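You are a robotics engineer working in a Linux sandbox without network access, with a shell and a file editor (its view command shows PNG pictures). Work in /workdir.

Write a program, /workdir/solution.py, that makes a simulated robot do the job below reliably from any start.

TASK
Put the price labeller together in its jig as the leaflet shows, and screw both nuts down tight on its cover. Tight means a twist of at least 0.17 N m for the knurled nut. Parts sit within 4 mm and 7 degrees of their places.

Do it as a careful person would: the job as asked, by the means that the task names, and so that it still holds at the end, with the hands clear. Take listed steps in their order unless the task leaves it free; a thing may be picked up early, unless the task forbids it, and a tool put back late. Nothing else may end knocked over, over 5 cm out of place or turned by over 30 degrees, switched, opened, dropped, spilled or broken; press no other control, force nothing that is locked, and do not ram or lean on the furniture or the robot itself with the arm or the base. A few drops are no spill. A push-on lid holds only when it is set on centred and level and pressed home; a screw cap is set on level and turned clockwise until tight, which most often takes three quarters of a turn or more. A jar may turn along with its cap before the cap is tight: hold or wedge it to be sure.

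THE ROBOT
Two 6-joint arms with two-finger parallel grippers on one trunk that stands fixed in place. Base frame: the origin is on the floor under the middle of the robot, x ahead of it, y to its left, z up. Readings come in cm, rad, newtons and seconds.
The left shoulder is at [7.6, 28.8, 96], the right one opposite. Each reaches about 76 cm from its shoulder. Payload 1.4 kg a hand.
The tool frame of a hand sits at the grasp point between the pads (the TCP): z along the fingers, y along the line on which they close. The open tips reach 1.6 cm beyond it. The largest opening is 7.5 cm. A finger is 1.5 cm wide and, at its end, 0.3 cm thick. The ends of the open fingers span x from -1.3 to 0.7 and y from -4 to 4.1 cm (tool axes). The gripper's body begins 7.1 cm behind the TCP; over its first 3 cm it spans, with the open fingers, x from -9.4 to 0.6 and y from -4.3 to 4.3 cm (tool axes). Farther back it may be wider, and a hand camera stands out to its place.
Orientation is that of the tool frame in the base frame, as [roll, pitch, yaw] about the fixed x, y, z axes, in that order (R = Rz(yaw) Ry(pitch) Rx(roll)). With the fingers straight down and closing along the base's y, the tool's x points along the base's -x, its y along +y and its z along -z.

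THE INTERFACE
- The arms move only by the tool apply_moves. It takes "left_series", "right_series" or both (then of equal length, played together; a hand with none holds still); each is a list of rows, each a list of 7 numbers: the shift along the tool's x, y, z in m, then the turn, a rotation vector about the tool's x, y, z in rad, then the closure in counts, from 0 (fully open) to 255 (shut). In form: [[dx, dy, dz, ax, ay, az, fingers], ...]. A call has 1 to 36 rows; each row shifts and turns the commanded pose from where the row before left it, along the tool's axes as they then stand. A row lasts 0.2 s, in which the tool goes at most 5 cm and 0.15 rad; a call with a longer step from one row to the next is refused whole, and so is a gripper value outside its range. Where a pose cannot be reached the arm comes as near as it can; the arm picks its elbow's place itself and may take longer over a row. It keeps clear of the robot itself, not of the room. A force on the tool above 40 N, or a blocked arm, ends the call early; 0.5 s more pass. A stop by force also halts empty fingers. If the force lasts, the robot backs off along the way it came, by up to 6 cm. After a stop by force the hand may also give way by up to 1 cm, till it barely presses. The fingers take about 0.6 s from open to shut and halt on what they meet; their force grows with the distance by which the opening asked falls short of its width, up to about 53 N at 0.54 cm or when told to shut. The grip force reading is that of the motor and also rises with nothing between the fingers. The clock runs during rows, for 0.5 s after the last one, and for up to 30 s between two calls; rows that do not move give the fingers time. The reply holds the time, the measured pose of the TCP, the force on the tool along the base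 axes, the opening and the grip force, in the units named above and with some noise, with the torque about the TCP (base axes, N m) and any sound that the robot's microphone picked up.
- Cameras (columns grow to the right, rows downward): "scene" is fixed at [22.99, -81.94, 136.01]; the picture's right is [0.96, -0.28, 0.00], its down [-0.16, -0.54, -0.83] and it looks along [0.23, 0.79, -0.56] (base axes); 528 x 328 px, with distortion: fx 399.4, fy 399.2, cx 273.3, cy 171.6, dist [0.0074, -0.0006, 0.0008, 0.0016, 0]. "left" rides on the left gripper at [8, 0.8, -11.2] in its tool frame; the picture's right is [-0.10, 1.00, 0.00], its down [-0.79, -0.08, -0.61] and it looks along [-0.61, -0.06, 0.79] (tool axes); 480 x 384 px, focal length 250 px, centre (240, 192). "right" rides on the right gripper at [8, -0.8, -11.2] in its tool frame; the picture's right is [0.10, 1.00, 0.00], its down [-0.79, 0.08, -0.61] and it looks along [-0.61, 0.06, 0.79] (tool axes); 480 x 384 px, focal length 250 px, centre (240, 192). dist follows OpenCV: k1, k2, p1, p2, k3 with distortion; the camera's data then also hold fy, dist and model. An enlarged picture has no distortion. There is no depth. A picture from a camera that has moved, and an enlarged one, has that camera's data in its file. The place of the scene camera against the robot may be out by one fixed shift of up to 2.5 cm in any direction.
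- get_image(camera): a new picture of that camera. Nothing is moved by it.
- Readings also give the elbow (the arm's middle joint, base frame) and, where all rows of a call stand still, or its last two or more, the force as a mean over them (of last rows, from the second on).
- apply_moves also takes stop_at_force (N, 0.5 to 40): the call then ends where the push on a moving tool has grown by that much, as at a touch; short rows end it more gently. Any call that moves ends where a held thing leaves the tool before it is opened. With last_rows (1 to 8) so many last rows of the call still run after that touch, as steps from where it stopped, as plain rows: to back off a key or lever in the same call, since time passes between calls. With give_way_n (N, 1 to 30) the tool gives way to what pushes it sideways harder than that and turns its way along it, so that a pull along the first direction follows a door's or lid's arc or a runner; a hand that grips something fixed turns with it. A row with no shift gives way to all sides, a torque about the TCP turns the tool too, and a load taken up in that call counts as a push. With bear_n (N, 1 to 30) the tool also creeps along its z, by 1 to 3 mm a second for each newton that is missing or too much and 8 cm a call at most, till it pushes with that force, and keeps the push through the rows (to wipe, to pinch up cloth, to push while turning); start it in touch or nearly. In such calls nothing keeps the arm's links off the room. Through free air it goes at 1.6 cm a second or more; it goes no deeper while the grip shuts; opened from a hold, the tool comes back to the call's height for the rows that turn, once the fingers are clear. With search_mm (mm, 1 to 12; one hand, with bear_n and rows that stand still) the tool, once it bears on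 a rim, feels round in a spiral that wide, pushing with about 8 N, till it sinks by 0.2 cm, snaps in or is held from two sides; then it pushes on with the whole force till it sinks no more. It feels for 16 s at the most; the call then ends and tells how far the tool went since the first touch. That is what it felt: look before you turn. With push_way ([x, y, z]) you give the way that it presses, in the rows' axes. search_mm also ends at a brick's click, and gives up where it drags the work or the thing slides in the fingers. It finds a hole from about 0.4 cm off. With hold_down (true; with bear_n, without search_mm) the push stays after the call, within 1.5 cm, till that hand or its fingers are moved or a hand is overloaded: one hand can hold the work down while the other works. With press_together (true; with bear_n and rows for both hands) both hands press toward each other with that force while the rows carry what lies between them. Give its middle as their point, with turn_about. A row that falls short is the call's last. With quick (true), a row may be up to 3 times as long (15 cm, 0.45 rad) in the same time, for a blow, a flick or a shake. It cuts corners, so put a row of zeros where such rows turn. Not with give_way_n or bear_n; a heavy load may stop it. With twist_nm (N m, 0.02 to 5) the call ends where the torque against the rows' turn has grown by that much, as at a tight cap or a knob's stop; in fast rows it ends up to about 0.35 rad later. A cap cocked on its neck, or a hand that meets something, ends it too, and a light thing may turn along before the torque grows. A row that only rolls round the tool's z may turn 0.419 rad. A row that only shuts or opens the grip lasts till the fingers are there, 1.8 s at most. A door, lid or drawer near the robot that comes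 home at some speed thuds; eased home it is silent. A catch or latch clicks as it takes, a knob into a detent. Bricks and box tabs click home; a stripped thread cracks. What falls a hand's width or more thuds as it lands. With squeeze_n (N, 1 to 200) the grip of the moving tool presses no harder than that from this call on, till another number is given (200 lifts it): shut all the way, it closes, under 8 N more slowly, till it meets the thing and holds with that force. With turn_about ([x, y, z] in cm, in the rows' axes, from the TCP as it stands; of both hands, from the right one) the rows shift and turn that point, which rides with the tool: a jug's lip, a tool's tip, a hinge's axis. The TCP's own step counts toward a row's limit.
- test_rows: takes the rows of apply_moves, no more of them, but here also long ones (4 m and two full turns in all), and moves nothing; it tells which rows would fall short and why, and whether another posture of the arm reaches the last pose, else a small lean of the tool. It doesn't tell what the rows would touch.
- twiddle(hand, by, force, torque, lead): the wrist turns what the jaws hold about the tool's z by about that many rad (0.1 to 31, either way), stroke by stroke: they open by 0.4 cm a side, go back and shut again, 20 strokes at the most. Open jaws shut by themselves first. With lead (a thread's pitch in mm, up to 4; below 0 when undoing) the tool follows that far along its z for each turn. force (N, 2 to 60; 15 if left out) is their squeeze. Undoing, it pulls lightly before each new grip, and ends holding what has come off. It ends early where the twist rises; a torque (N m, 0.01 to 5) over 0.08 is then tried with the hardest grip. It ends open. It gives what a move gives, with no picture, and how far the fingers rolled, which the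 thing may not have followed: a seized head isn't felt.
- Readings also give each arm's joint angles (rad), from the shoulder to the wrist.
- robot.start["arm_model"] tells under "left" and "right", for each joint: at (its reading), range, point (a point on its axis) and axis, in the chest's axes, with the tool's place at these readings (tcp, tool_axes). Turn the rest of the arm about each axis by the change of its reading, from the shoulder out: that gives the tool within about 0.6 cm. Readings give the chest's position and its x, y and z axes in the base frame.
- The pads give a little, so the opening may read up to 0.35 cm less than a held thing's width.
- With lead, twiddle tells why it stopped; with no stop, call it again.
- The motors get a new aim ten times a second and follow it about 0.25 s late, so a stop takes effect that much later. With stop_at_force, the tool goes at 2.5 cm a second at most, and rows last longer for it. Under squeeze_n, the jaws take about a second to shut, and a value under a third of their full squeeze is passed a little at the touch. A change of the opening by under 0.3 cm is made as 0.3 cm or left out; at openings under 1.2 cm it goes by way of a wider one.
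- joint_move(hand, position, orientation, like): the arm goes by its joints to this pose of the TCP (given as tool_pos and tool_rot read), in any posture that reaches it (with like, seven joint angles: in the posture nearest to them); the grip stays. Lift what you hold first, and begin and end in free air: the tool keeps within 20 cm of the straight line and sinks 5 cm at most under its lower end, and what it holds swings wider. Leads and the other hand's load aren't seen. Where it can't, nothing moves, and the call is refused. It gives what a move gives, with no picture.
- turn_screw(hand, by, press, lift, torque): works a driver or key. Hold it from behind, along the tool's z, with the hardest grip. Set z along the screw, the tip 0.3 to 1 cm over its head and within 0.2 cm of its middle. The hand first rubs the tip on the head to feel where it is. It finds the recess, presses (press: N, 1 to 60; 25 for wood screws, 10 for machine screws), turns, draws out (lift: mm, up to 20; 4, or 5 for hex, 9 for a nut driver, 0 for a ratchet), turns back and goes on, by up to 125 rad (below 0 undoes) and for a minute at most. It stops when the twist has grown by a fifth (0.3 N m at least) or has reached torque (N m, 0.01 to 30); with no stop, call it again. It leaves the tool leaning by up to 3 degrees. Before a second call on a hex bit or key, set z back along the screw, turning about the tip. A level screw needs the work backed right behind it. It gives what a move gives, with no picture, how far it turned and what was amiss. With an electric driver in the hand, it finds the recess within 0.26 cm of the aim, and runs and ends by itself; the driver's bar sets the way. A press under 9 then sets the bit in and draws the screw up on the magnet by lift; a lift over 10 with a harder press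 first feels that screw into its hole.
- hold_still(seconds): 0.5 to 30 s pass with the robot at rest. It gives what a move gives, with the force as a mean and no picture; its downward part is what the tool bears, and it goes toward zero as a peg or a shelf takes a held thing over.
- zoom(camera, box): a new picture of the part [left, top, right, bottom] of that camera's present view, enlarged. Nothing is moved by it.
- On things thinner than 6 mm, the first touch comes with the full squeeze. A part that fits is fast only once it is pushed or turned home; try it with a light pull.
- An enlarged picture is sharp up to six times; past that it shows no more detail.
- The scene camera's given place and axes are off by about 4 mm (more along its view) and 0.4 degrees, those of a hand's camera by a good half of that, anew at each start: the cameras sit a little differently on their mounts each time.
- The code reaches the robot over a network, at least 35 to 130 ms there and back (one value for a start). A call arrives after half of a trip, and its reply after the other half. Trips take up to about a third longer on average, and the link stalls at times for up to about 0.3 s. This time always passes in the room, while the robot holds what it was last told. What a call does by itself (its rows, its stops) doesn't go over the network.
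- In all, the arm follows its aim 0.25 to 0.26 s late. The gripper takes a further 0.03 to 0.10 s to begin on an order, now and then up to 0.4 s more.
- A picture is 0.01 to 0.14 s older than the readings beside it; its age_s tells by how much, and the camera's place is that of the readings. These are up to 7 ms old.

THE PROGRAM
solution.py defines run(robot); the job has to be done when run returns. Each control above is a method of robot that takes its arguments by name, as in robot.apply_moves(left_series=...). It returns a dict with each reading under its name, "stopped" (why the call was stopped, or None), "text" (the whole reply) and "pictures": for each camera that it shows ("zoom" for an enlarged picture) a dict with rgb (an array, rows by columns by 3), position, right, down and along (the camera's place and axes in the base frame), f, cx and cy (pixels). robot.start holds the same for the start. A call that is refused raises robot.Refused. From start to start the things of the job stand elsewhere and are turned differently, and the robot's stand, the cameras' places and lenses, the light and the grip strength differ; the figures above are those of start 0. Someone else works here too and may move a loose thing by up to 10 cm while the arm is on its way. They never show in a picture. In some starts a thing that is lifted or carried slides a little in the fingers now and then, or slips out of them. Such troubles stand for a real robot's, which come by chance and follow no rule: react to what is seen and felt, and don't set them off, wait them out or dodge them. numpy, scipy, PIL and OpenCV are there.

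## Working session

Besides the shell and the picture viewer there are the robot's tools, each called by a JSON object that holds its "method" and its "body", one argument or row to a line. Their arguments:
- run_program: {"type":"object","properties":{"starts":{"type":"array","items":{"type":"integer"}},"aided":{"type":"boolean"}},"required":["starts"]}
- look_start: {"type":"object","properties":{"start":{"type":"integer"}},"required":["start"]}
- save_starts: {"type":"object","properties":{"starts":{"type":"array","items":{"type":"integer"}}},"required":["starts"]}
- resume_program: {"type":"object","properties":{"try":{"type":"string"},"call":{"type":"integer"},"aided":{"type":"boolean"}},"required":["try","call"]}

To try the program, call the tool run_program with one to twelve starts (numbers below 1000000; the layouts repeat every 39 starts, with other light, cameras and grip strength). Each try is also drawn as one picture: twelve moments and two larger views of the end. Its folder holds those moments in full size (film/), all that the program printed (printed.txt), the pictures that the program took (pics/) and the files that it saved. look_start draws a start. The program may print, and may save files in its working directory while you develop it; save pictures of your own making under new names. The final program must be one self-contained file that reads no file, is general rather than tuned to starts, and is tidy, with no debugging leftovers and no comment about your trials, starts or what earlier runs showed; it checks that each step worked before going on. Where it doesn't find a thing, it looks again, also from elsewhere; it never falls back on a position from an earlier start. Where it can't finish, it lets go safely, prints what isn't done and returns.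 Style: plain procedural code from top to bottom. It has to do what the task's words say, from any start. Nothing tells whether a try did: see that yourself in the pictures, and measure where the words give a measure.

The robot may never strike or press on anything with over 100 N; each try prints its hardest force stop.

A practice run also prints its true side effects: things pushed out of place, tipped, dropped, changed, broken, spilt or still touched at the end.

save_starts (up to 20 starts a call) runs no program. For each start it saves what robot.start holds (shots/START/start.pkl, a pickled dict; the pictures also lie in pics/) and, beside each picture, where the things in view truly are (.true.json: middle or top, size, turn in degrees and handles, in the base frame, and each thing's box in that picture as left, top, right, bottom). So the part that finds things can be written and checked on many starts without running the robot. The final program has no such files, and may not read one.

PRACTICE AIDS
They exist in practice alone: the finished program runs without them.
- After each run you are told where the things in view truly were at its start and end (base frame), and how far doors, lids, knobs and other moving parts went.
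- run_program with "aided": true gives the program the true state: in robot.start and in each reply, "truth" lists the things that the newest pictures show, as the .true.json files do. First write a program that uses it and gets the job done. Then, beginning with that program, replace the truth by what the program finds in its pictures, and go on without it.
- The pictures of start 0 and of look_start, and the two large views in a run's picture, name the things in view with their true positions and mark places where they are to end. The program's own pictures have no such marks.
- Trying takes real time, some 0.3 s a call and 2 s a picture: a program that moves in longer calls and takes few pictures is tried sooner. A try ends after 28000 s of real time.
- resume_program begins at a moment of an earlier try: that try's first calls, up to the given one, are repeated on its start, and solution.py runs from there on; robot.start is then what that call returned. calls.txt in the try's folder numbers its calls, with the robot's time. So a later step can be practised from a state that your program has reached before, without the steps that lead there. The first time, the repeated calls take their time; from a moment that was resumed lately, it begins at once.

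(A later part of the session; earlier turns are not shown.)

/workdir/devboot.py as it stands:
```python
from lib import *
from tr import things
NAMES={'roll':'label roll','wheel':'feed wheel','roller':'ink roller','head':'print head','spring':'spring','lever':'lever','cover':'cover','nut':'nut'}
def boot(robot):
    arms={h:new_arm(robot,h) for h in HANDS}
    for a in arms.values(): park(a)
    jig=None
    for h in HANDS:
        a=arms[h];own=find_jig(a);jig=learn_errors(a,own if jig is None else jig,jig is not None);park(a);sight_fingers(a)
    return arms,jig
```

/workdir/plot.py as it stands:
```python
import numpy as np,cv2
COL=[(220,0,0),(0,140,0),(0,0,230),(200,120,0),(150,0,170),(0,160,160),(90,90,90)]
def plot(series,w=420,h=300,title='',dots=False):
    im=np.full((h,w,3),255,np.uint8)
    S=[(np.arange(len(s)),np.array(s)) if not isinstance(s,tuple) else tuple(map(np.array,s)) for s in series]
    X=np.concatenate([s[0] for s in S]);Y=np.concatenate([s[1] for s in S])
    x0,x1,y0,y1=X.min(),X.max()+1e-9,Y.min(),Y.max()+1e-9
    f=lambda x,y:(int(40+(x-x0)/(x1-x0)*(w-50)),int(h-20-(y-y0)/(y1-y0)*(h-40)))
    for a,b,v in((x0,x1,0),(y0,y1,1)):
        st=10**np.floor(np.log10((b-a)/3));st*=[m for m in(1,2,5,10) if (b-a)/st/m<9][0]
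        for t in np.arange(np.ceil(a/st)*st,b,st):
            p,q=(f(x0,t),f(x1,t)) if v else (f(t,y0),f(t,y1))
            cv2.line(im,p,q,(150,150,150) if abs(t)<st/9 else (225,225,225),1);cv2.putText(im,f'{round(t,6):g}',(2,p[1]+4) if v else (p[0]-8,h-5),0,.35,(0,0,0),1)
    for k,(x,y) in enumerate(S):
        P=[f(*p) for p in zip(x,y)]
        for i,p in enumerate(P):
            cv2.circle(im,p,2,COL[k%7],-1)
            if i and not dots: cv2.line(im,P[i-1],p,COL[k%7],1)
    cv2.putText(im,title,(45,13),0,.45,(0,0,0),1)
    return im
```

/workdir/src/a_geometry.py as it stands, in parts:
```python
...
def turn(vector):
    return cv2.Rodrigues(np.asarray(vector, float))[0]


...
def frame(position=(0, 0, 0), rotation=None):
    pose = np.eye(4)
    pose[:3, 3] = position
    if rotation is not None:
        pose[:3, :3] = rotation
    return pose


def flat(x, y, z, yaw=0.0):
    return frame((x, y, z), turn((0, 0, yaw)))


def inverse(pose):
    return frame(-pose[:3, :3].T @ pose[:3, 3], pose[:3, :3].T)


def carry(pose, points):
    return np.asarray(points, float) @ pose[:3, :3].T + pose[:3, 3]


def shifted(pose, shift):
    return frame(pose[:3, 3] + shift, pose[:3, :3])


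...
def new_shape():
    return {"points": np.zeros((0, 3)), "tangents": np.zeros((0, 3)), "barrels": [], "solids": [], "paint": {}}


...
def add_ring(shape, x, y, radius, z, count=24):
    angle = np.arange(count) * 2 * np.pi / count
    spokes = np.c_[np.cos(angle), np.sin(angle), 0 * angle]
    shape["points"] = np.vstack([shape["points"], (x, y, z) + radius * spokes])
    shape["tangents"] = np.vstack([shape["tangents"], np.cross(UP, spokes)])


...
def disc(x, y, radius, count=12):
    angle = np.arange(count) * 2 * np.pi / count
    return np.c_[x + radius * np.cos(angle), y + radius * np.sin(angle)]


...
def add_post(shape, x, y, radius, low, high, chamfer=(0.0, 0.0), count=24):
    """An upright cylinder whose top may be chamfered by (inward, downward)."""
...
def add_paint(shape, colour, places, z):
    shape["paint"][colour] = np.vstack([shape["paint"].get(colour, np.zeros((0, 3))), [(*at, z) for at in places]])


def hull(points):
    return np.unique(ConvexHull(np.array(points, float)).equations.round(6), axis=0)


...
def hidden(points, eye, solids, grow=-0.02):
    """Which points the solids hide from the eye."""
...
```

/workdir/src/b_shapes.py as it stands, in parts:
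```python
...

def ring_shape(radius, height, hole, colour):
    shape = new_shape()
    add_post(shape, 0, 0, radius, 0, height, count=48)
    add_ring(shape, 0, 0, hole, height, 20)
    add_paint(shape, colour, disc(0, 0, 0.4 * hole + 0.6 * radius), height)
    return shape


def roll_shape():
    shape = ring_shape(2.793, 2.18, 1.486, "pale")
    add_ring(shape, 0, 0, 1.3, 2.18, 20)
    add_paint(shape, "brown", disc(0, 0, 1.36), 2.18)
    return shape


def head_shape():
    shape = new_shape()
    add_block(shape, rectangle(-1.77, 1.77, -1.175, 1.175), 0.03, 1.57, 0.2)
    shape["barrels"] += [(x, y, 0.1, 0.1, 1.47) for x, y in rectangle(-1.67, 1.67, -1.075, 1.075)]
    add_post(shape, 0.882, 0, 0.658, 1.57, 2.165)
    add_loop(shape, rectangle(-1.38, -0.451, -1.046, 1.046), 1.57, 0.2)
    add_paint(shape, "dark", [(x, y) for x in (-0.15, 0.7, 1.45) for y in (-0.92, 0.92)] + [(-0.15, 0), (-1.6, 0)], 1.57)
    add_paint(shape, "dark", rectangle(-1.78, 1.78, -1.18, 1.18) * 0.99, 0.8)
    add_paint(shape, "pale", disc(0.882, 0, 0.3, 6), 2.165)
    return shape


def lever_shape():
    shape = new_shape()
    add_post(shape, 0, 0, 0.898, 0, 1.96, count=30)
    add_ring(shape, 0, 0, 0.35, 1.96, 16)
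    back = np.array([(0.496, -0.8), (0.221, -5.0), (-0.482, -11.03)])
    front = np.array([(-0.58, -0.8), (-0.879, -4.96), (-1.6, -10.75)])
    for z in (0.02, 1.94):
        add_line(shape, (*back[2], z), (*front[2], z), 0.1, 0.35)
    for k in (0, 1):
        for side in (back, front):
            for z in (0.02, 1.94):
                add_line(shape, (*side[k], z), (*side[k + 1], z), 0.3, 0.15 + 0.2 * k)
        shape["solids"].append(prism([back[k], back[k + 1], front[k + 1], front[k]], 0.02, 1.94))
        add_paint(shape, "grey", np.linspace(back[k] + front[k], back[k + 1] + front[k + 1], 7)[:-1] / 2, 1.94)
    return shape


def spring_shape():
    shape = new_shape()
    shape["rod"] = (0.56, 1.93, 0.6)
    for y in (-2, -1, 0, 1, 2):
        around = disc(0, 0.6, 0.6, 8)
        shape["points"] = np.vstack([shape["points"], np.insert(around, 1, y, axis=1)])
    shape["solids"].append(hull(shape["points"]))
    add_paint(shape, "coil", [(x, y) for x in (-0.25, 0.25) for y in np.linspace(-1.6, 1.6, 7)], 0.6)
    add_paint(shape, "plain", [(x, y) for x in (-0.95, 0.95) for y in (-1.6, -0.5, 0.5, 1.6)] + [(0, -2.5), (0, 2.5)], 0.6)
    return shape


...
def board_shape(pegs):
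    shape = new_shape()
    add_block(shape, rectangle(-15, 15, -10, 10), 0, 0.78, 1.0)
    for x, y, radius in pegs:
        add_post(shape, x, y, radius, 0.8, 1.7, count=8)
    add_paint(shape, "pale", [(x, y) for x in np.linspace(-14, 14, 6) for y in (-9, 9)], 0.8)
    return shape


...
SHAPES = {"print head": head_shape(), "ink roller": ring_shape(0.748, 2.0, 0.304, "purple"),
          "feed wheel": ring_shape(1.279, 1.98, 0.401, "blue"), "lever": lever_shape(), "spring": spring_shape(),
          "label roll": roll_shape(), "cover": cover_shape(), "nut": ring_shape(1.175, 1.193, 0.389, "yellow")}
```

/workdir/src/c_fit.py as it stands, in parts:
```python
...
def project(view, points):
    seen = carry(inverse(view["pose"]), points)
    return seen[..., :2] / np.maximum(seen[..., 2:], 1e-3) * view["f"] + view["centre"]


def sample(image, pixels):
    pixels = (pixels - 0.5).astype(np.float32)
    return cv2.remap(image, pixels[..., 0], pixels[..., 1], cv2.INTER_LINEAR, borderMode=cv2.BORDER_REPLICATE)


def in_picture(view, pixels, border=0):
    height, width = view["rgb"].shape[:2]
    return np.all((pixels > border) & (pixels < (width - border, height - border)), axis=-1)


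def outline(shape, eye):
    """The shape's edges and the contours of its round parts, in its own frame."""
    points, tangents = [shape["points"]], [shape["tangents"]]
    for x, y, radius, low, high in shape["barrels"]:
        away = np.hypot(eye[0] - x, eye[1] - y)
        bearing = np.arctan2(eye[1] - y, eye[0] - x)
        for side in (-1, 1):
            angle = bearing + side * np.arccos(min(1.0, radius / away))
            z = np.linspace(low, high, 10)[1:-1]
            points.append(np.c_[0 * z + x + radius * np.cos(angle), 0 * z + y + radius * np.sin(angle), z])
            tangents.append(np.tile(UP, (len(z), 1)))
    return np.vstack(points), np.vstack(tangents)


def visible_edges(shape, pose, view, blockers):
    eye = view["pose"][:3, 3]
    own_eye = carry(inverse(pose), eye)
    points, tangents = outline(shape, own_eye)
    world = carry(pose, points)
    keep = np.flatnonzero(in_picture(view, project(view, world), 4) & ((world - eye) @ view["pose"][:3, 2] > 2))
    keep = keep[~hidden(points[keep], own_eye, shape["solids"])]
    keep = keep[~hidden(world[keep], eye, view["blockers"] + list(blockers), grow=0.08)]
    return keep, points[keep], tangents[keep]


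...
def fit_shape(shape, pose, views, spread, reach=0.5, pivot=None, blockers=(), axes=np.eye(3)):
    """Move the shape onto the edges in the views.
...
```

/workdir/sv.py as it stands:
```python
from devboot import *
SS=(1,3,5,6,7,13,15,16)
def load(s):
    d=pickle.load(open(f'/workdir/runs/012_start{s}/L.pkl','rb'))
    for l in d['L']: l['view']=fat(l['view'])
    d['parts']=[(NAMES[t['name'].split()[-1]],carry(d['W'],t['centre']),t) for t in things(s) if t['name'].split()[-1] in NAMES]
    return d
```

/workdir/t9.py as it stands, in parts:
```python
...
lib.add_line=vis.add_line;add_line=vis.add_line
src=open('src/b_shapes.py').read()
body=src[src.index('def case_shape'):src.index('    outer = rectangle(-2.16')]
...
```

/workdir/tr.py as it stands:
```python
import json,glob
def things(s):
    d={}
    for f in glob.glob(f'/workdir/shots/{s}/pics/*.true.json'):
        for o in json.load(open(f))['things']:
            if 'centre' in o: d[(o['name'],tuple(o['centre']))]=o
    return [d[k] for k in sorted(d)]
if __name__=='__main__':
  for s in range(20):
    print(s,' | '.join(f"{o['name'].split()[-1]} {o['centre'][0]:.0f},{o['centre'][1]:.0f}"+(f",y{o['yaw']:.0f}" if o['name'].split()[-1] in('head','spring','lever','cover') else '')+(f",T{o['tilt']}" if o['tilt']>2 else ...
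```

View /tmp/a.png

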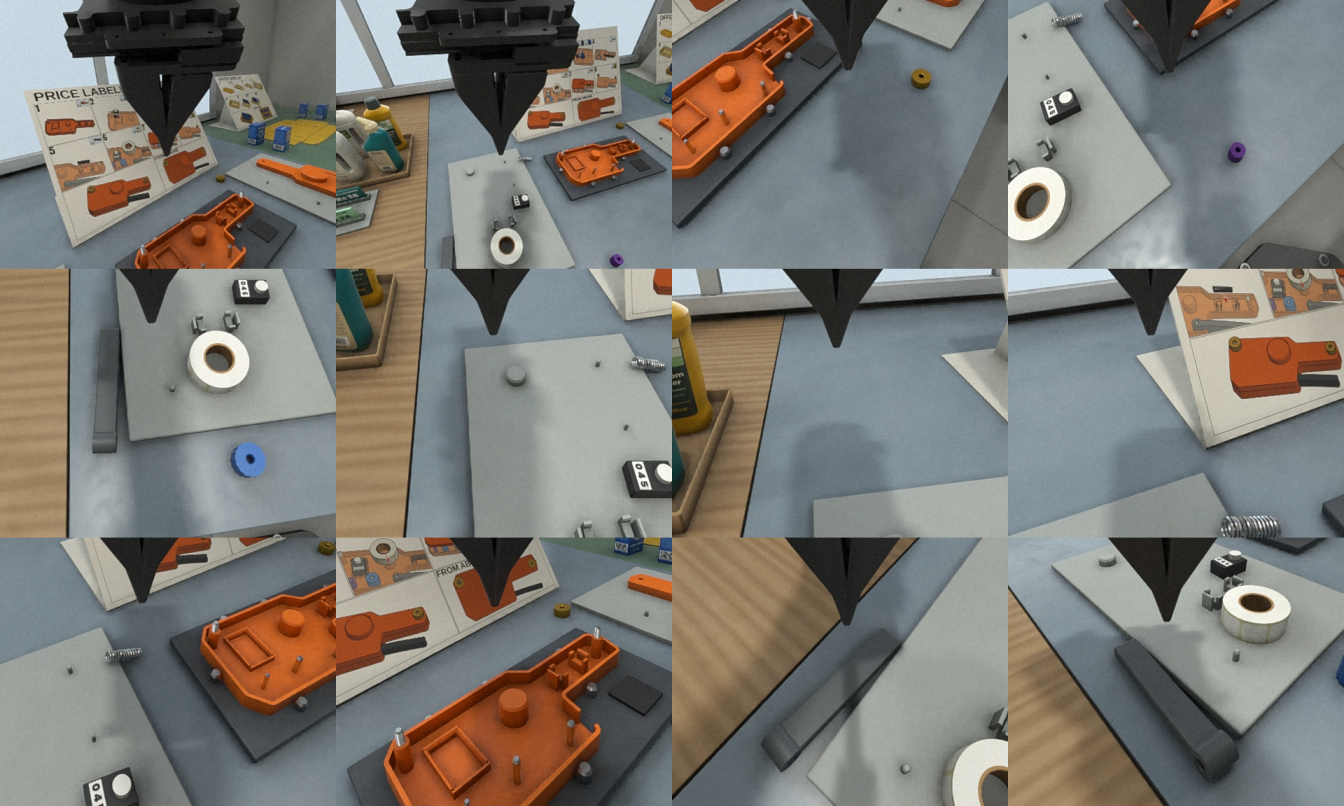

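```bash
cd /workdir; cat >> sv.py <<'E'
ORG={'lever':(.33,5.0),'cover':(-.22,-.05)}
def truepose(d,k,t):
    P=d['W']@flat(*t['centre'],np.radians(t['yaw']+90))
    return P@flat(*ORG.get(k,(0,0)),-t['size'][2]/2)
E
python - <<'E'
from sv import *
from plot import plot
S={}
for s in SS:
    d=load(s);wb={}
    for l in d['L']:
        v=l['view']
        if l['tag']=='jig':
            P=carry(d['jig'],[(x,y,1.18) for x in (-6.3,6.3) for y in np.linspace(-13,13,20)]);c=np.median(sample(v['smooth'],project(v,P)[None])[0],0);wb[l['hand']]=c/c[1];print(s,c.round(),end=' ')
        def add(name,P):
            u=project(v,P);u=u[in_picture(v,u,2)&~hidden(P,v['pose'][:3,3],v['blockers'])]
            if len(u)>2:
                c=np.median(sample(v['smooth'],u[None])[0],0)/wb[l['hand']]+4;ref=np.median(v['smooth'].mean(2)[v['free']>.99])+4
                S.setdefault(name,[]).append((np.log(c[0]/c[1]),np.log(c[2]/c[1]),np.log(c.mean()/ref)))
        if l['tag'] in NAMES and l['true']['tilt']<3:
            k=NAMES[l['tag']];P=truepose(d,k,l['true'])
            if k!='spring': P=fit_shape(SHAPES[k],P,[v],[.2,.2,.1,.01,.01,.02],.4)[0]
            for c,pts in SHAPES[k]['paint'].items(): add(l['tag']+'-'+c,carry(P,pts))
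            if k in('feed wheel','ink roller','nut','lever','label roll'):
                e=carry(inverse(P),v['pose'][:3,3]);a=np.arctan2(e[1],e[0])+np.linspace(-.6,.6,5);r=SHAPES[k]['barrels'][0][2]
                add(l['tag']+'-side',carry(P,np.c_[r*np.cos(a),r*np.sin(a),0*a+.6]))
        if l['tag']=='window':
            add('table',carry(d['jig'],[(x,y,0) for x in (-18,-14,-10) for y in range(-12,13,4)]))
            add('wood',carry(d['jig'],[(x,y,0) for x in (-18,-10,0) for y in (48,50,52)]))
            add('board',carry(d['jig'],[(x,y,.8) for x in (-12,-6,0,6) for y in (26,30,34)]))
print()
for k,x in sorted(S.items()): x=np.array(x);print(f'{k:14s}',len(x),*[f'[{a:.2f} {m:.2f} {b:.2f}]' for a,m,b in zip(x.min(0),np.median(x,0),x.max(0))])
E
```

```text
1 [73. 77. 72.] 1 [66. 70. 74.] 3 [63. 67. 67.] 3 [86. 93. 87.] 5 [67. 57. 56.] 5 [74. 76. 78.] 6 [97. 83. 86.] 6 [94. 92. 96.] 7 [65. 61. 61.] 7 [63. 61. 64.] 13 [79. 71. 72.] 13 [71. 78. 84.] 15 [75. 77. 72.] 15 [63. 62. 66.] 16 [74. 76. 76.] 16 [69. 68. 70.] 
board          38 [-0.20 -0.05 0.02] [-0.07 -0.01 0.11] [-0.09 0.18 0.48]
cover-orange   16 [0.48 0.61 0.74] [-0.81 -0.70 -0.55] [-0.09 0.00 0.09]
head-dark      16 [-0.18 -0.06 0.02] [-0.02 0.04 0.14] [-1.05 -0.96 -0.81]
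head-pale      16 [-0.18 -0.05 0.04] [-0.05 -0.02 0.09] [0.30 0.34 0.49]
lever-grey     10 [-0.20 -0.03 -0.00] [0.00 0.10 0.16] [-0.59 -0.47 -0.33]
lever-side     10 [-0.19 -0.08 -0.01] [0.02 0.07 0.18] [-1.50 -1.20 -0.82]
nut-side       30 [-0.10 0.13 0.28] [-1.18 -0.77 -0.12] [-1.01 -0.78 -0.47]
nut-yellow     30 [0.09 0.21 0.31] [-1.15 -1.01 -0.80] [-0.44 -0.06 0.34]
roll-brown     10 [0.07 0.24 0.28] [-0.35 -0.28 -0.15] [-0.31 -0.11 0.11]
roll-pale      10 [-0.18 0.01 0.04] [-0.05 -0.04 0.08] [0.28 0.43 0.64]
roll-side      10 [-0.18 -0.01 0.03] [-0.09 -0.03 0.11] [-0.53 -0.29 -0.09]
roller-purple  16 [0.28 0.43 0.50] [0.72 0.79 0.83] [-0.76 -0.41 -0.18]
roller-side    16 [-0.23 0.43 0.57] [0.14 0.79 1.02] [-1.40 -1.22 -0.26]
spring-coil    8 [-0.13 -0.02 0.03] [-0.01 0.03 0.12] [-0.70 -0.49 -0.36]
spring-plain   8 [-0.15 -0.07 0.00] [-0.02 0.06 0.17] [-0.35 -0.20 -0.06]
table          32 [-0.26 -0.08 -0.03] [0.01 0.06 0.19] [-0.11 -0.01 0.11]
wheel-blue     16 [-0.71 -0.49 -0.36] [0.44 0.53 0.62] [-0.23 -0.11 0.10]
wheel-side     16 [-0.79 -0.52 -0.12] [0.26 0.54 0.63] [-1.05 -0.80 -0.45]
wood           15 [0.00 0.17 0.23] [-0.32 -0.25 -0.13] [-0.18 -0.07 -0.04]
```

```bash
cd /workdir; python - <<'E'
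s=open('src/b_shapes.py').read()
old=s[s.index('def ring_shape'):s.index('def roll_shape')]
s=s.replace(old,'''def ring_shape(radius, height, hole, colour):
    shape = new_shape()
    add_post(shape, 0, 0, radius, 0, height, count=48)
    for z in (0, height):
        add_ring(shape, 0, 0, hole, z, 20)
    add_paint(shape, colour, disc(0, 0, 0.4 * hole + 0.6 * radius), height - 0.1)
    return shape


''')
s=s.replace('''    add_ring(shape, 0, 0, 0.35, 1.96, 16)
''','''    for z in (0, 1.96):
        add_ring(shape, 0, 0, 0.35, z, 16)
''')
s=s.replace("7)[:-1] / 2, 1.94)","7)[:-1] / 2, 1.0)")
old=s[s.index('    add_paint(shape, "dark", [(x, y) for x in (-0.15'):s.index('    add_paint(shape, "pale", disc(0.882')]
s=s.replace(old,'''    add_paint(shape, "dark", [(x, y) for x in (-1.5, -0.5, 0.5, 1.5) for y in (-0.95, 0.95)], 0.3)
    add_paint(shape, "dark", [(-0.15, -0.9), (-0.15, 0.9), (1.5, -0.95), (1.5, 0.95)], 1.5)
''')
s=s.replace('''    shape["solids"].append(hull(shape["points"]))
''','''    shape["solids"].append(hull((shape["points"] - 0.6 * UP) * 0.85 + 0.6 * UP))
''')
s=s.replace('''    add_paint(shape, "pale", [(x, y) for x in np.linspace(-14, 14, 6) for y in (-9, 9)], 0.8)
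''','')
open('src/b_shapes.py','w').write(s)
s=open('src/c_fit.py').read()
s=s.replace('''def outline(shape, eye):
    """The shape's edges and the contours of its round parts, in its own frame."""
''','''def rod_outline(radius, half, height, eye):
    """The contour of a rod that lies along y."""
    away, towards = np.hypot(eye[0], eye[2] - height), np.arctan2(eye[2] - height, eye[0])
    graze = np.arccos(min(1.0, radius / away))
    marks = [(towards + side * graze, y, 0) for side in (-1, 1) for y in np.linspace(0.2 - half, half - 0.2, 18)]
    for end in (-half, half):
        facing = (eye[1] - end) * end > 0
        marks += [(towards + facing * np.pi + angle, end, 1) for angle in np.linspace(-1.1, 1.1, 14)]
    angle, y, across = np.transpose(marks)
    return (np.c_[radius * np.cos(angle), y, height + radius * np.sin(angle)],
            np.c_[-across * np.sin(angle), 1 - across, across * np.cos(angle)])


def outline(shape, eye):
    """The shape's edges and the contours of its round parts, in its own frame."""
    if "rod" in shape:
        return rod_outline(*shape["rod"], eye)
''')
s=s.replace('''    keep = keep[~hidden(points[keep], own_eye, shape["solids"])]
''','''    keep = keep[~hidden(points[keep], own_eye, [] if "rod" in shape else shape["solids"])]
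''')
open('src/c_fit.py','w').write(s)
E
cat > src/f_find.py <<'E'

# ---------------------------------------------------------------- recognising the parts

def ramp(value, low, high):
    return np.clip((value - low) / (high - low), 0, 1)


def coils(view, point):
    """How much each pixel looks like the close turns of the spring, if these are as far away as the point."""
    per_cm = view["f"] / np.linalg.norm(point - view["pose"][:3, 3])
    light = np.log(view["smooth"].mean(2) + 25)
    brush = cv2.getStructuringElement(cv2.MORPH_ELLIPSE, (2 * int(0.19 * per_cm) + 3,) * 2)
    stripes = cv2.morphologyEx(light, cv2.MORPH_CLOSE, brush) - cv2.morphologyEx(light, cv2.MORPH_OPEN, brush)
    stripes = cv2.morphologyEx(cv2.morphologyEx(stripes, cv2.MORPH_OPEN, brush), cv2.MORPH_CLOSE, brush)
    return cv2.GaussianBlur(ramp(stripes, 0.08, 0.3), (0, 0), 0.03 * per_cm)


def colours(view, point):
    """How much each pixel looks like each colour, against the picture's own greys."""
    if "colours" not in view:
        red, green, blue = np.moveaxis(np.log(view["smooth"] + 4), 2, 0)
        warm, cool, light = red - green, blue - green, np.log(view["smooth"].mean(2) + 4)
        greys = (np.abs(warm) < 0.35) & (np.abs(cool) < 0.35) & (view["free"] > 0.99)
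        if greys.sum() > 500:
            warm, cool, light = (values - np.median(values[greys]) for values in (warm, cool, light))
        neutral = ramp(np.maximum(np.abs(warm), np.abs(cool)), 0.35, 0.22)
        coil = coils(view, point)
        view["colours"] = {
            "blue": ramp(cool - warm, 0.35, 0.6) * ramp(warm, -0.05, -0.2),
            "purple": ramp(cool, 0.25, 0.45) * ramp(warm, 0.05, 0.2),
            "yellow": ramp(cool, -0.4, -0.6) * ramp(warm, 0.55, 0.42),
            "orange": ramp(warm, 0.3, 0.45) * ramp(cool, -0.2, -0.4),
            "brown": ramp(warm - cool, 0.1, 0.3), "pale": neutral * ramp(light, -0.15, 0.1),
            "dark": neutral * ramp(light, -0.3, -0.6), "grey": neutral * ramp(light, 0.05, -0.25),
            "coil": coil * neutral, "plain": 1 - coil}
    return view["colours"]


def plan_layers(view, middle, half, per_cm):
    """Edges (by direction) and colours as seen from above, at a few heights over the table."""
    layers = []
    for height in TABLE + 0.4 + 0.8 * np.arange(4):
        steps = (np.arange(2 * int(half * per_cm) + 1) - int(half * per_cm)) / per_cm
        x, y = np.meshgrid(middle[0] + steps, middle[1] + steps, indexing="ij")
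        pixels = project(view, np.dstack([x, y, 0 * x + height]))
        soft = cv2.GaussianBlur(view["smooth"], (0, 0), 0.3 * view["f"] / per_cm / (view["pose"][2, 3] - TABLE))
        seen = (in_picture(view, pixels, 3) & (sample(view["free"], pixels) > 0.99)).astype(np.float32)
        rgb = sample(soft, pixels)
        down, across = np.gradient(rgb, axis=(0, 1))
        change = np.array([np.linalg.norm(np.cos(angle) * down + np.sin(angle) * across, axis=2)
                           for angle in np.arange(8) * np.pi / 8], np.float32)
        change = np.maximum(change - 0.7 * np.roll(change, 4, axis=0), 0)
        edges = ndimage.grey_dilation(change / (change + 0.035 * rgb.max(2) + 1.5), size=(1, 2, 2)) * 0.6 \
            + 0.4 * change / (change + 0.035 * rgb.max(2) + 1.5)
        maps = {**dict(enumerate(edges)), **{name: sample(image, pixels) for name, image in colours(view, middle).items()}}
        layers.append({"height": height, "maps": {key: (image - 0.2) * seen + 0.2 for key, image in maps.items()}})
    return layers


def gathered(layers, eye, middle, points, keys, per_cm, reach):
    """The mean of the named maps at the points, for every shift of up to so many pixels."""
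    total, size = 0.0, len(layers[0]["maps"][0])
    for point, key in zip(points, keys):
        layer = layers[int(np.clip(round((point[2] - layers[0]["height"]) / 0.8), 0, len(layers) - 1))]
        on_layer = point + (point - eye) * (layer["height"] - point[2]) / (point[2] - eye[2])
        row, column = np.clip(np.rint((on_layer - middle)[:2] * per_cm).astype(int) + size // 2 - reach,
                              0, size - 2 * reach - 1)
        total = total + layer["maps"][key][row:row + 2 * reach + 1, column:column + 2 * reach + 1]
    return total / len(points)


def match(layers, view, shape, poses, middle, half, per_cm):
    """For each pose, the level shift that fits the picture best: (score, shifted pose), the best first."""
    eye, reach, found = view["pose"][:3, 3], int(half * per_cm), []
    for pose in poses:
        score = np.ones((2 * reach + 1,) * 2, np.float32)
        for name, points in shape["paint"].items():
            score *= gathered(layers, eye, middle, carry(pose, points), [name] * len(points), per_cm, reach) ** 0.7
        if score.max() < 0.4:
            continue
        if "rod" not in shape:
            own_eye = carry(inverse(pose), eye)
            points, tangents = outline(shape, own_eye)
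            some = np.flatnonzero(~hidden(points, own_eye, shape["solids"]))
            some = some[np.linspace(0, len(some) - 1, min(len(some), 60)).astype(int)]
            points = carry(pose, points[some])
            normals = np.cross(points - eye, tangents[some] @ pose[:3, :3].T)
            keys = np.rint(np.arctan2(normals[:, 1], normals[:, 0]) * 8 / np.pi).astype(int) % 8
            score *= gathered(layers, eye, middle, points, keys, per_cm, reach) / 0.7
        row, column = np.unravel_index(score.argmax(), score.shape)
        found.append((score.max(), shifted(pose, np.array([row - reach, column - reach, 0]) / per_cm)))
    return sorted(found, key=lambda entry: -entry[0])


def middle_of(kind, pose):
    points = SHAPES[kind]["points"]
    return carry(pose, (points.min(0) + points.max(0)) / 2)


def size_of(kind):
    return np.linalg.norm(np.ptp(SHAPES[kind]["points"], axis=0)[:2]) / 2


def resting_poses(kind, middle, height=TABLE + 0.4):
    """The ways in which the part may lie around this point."""
    ways = {"print head": [((0, 0, 0), 24)] + [(way, 12) for way in ((1.57, 0, 0), (-1.57, 0, 0), (0, 1.57, 0),
                                                                     (0, -1.57, 0), (0, 2.93, 0))],
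            "lever": [((0, angle, 0), 72) for angle in (0, np.pi, 1.57, -1.57)],
            "cover": [((0, 0, 0), 120)], "spring": [((0, 0, 0), 24)],
            "nut": [((0, 0, 0), 1), ((0.7, 0, 0), 8), ((1.57, 0, 0), 12)]}
    poses = []
    for way, count in ways.get(kind, [((0, 0, 0), 1), ((1.57, 0, 0), 12)]):
        for yaw in np.arange(count) * 2 * np.pi / count:
            pose = flat(0, 0, 0, yaw) @ frame(rotation=turn(way))
            lowest = carry(pose, SHAPES[kind]["points"])[:, 2].min()
            poses.append(shifted(pose, np.r_[(middle - middle_of(kind, pose))[:2], height - lowest]))
    return poses


def guesses(view, kinds, middle, half, per_cm=5):
    """Rough poses of parts of these kinds within so far of the point: (score, kind, pose)."""
    layers = plan_layers(view, middle, half + max(map(size_of, kinds)) + 2, per_cm)
    return [(score, kind, pose) for kind in kinds
            for score, pose in match(layers, view, SHAPES[kind], resting_poses(kind, middle), middle, half, per_cm)]


def fit_part(kind, pose, views, spread, reach, blockers=(), axes=np.eye(3), pivot=None):
    """The part's pose in the views, and how well its edges and colours bear it out."""
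    shape, middle = SHAPES[kind], middle_of(kind, pose)
    edged = views
    if "rod" in shape:
        edged = [dict(view, smooth=np.dstack([colours(view, middle)["coil"] * 150] * 3)) for view in views]
    pose, score, count = fit_shape(shape, pose, edged, spread, reach, middle if pivot is None else pivot, blockers, axes)
    for name, points in shape["paint"].items():
        points, shares = carry(pose, points), []
        for view in views:
            pixels = project(view, points)
            shown = in_picture(view, pixels) & ~hidden(points, view["pose"][:3, 3], view["blockers"] + list(blockers), 0.1)
            shares += list(sample(colours(view, middle)[name], pixels[None])[0][shown])
        score *= min(1.0, 1.4 * np.mean(shares)) if shares else 1.0
    return pose, score * (count > 12)
E
cat > t10.py <<'E'
from sv import *
import time
for s in map(int,sys.argv[1:]):
    d=load(s);G=[];t=time.time()
    for l in d['L']:
        if l['tag']!='window': continue
        v=l['view'];v['free']=v['free']
        G+=guesses(v,list(SHAPES),l['c'],12)
    out=[]
    for k in SHAPES:
        P=[c for kk,c,_ in d['parts'] if kk==k];good=[0]*len(P);bad=(0,None)
        for sc,kk,p in G:
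            if kk!=k: continue
            m=middle_of(k,p);e=[np.linalg.norm((m-c)[:2]) for c in P]
            if min(e)<1.5: good[np.argmin(e)]=max(good[np.argmin(e)],sc)
            elif min(e)>size_of(k)+1 and sc>bad[0]: bad=(sc,carry(inverse(d['jig']),m)[:2].round().astype(int).tolist())
        out.append(f"{k.split()[-1]} {' '.join(f'{g:.2f}' for g in good)}/{bad[0]:.2f}{bad[1] if bad[0]>.75*min(good) else ''}")
    print(s,round(time.time()-t),' | '.join(out))
E
python t10.py 1 3 5 6 & python t10.py 7 13 15 16; wait
```

```text
7 18 head 1.07/0.65 | roller 1.21/0.00 | wheel 0.99/0.85[18, -49] | lever 0.79/1.10[-7, 5] | spring 0.93/0.82[1, 28] | roll 0.99/0.61 | cover 0.74/0.93[1, 0] | nut 1.32 1.25/0.80
13 18 head 1.20/0.70 | roller 1.20/0.00 | wheel 1.21/0.88 | lever 1.17/1.09[-7, 4] | spring 0.98/0.79[-1, 34] | roll 1.07/0.63 | cover 0.66/0.94[1, 0] | nut 1.28 1.28/0.88
15 17 head 1.14/0.66 | roller 1.19/0.44 | wheel 1.18/0.87 | lever 1.20/1.11[-6, 5] | spring 0.97/0.78[-1, 34] | roll 1.21/0.58 | cover 0.67/0.89[1, 2] | nut 1.24 1.32/0.86
16 17 head 1.06/0.77 | roller 1.24/0.00 | wheel 1.16/0.90[11, -47] | lever 0.74/1.15[-7, 4] | spring 0.97/0.83[3, 31] | roll 1.02/0.65 | cover 0.70/0.90[0, 2] | nut 1.31 1.24/0.81
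1 18 head 1.12/0.84 | roller 1.20/0.00 | wheel 1.21/0.87 | lever 0.87/1.10[-6, 4] | spring 0.92/0.73[2, 32] | roll 1.01/0.65 | cover 0.73/0.90[1, 2] | nut 1.26 1.24/0.90
3 18 head 1.05/0.67 | roller 1.22/0.00 | wheel 1.19/0.94[10, -47] | lever 1.02/1.10[-7, 4] | spring 0.83/0.72[11, -47] | roll 1.30/0.69 | cover 0.76/0.95[0, 1] | nut 1.16 1.30/0.94[25, -20]
5 17 head 0.96/0.69 | roller 1.16/0.00 | wheel 1.18/0.94[13, -49] | lever 1.10/1.10[-7, 5] | spring 0.59/0.92[11, -47] | roll 1.20/0.61 | cover 0.74/0.95[1, 0] | nut 1.31 1.23/0.86
6 16 head 1.15/0.62 | roller 1.23/0.00 | wheel 1.18/0.88 | lever 1.11/1.13[-6, 2] | spring 0.94/0.79[2, 28] | roll 0.92/0.75[23, 16] | cover 1.00/0.79[1, 2] | nut 1.26 1.24/0.80
```

```bash
cd /workdir; ls; wc -l src/*; cat lib.py devboot.py sv.py
```

```text
__pycache__
cal0.pkl
cal1.pkl
case1.pkl
case2.pkl
casefit.py
dev.py
devboot.py
kin.py
lib.py
mont.py
partfit.py
pics
pl.py
plot.py
runs
shots
solution.py
src
start0
sv.py
t1.py
t10.py
t2.py
t3.py
t4.py
t5.py
t6.py
t7.py
t8.py
t9.py
tr.py
vis.py
  191 src/a_geometry.py
  193 src/b_shapes.py
  154 src/c_fit.py
  272 src/d_arm.py
  122 src/e_jig.py
  141 src/f_find.py
 1073 total
import glob,pickle,os,sys
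for _f in sorted(glob.glob('/workdir/src/*.py')): exec(compile(open(_f).read(),_f,'exec'))
from dev import show,rectify
np.set_printoptions(precision=3,suppress=True,linewidth=170)
def overlay(view,items,s=2,col=(0,255,0)):
    im=cv2.resize(view['rgb'],None,fx=s,fy=s,interpolation=cv2.INTER_CUBIC)
    for shape,pose in items:
        _,P,_=visible_edges(shape,pose,view,[])
        for u in project(view,carry(pose,P)): cv2.circle(im,(int((u[0]*s-.5)*16),int((u[1]*s-.5)*16)),int(16*max(.6,s*.6)),col,-1,cv2.LINE_AA,4)
    return im
def slim(v): return {k:x for k,x in v.items() if k!='smooth'}
def fat(v): return dict(v,smooth=cv2.GaussianBlur(v['rgb'].astype(np.float32),(0,0),0.7))
from lib import *
from tr import things
NAMES={'roll':'label roll','wheel':'feed wheel','roller':'ink roller','head':'print head','spring':'spring','lever':'lever','cover':'cover','nut':'nut'}
def boot(robot):
    arms={h:new_arm(robot,h) for h in HANDS}
    for a in arms.values(): park(a)
    jig=None
    for h in HANDS:
        a=arms[h];own=find_jig(a);jig=learn_errors(a,own if jig is None else jig,jig is not None);park(a);sight_fingers(a)
    return arms,jig
from devboot import *
SS=(1,3,5,6,7,13,15,16)
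def load(s):
    d=pickle.load(open(f'/workdir/runs/012_start{s}/L.pkl','rb'))
    for l in d['L']: l['view']=fat(l['view'])
    d['parts']=[(NAMES[t['name'].split()[-1]],carry(d['W'],t['centre']),t) for t in things(s) if t['name'].split()[-1] in NAMES]
    return d
ORG={'lever':(.33,5.0),'cover':(-.22,-.05)}
def truepose(d,k,t):
    P=d['W']@flat(*t['centre'],np.radians(t['yaw']+90))
    return P@flat(*ORG.get(k,(0,0)),-t['size'][2]/2)
```

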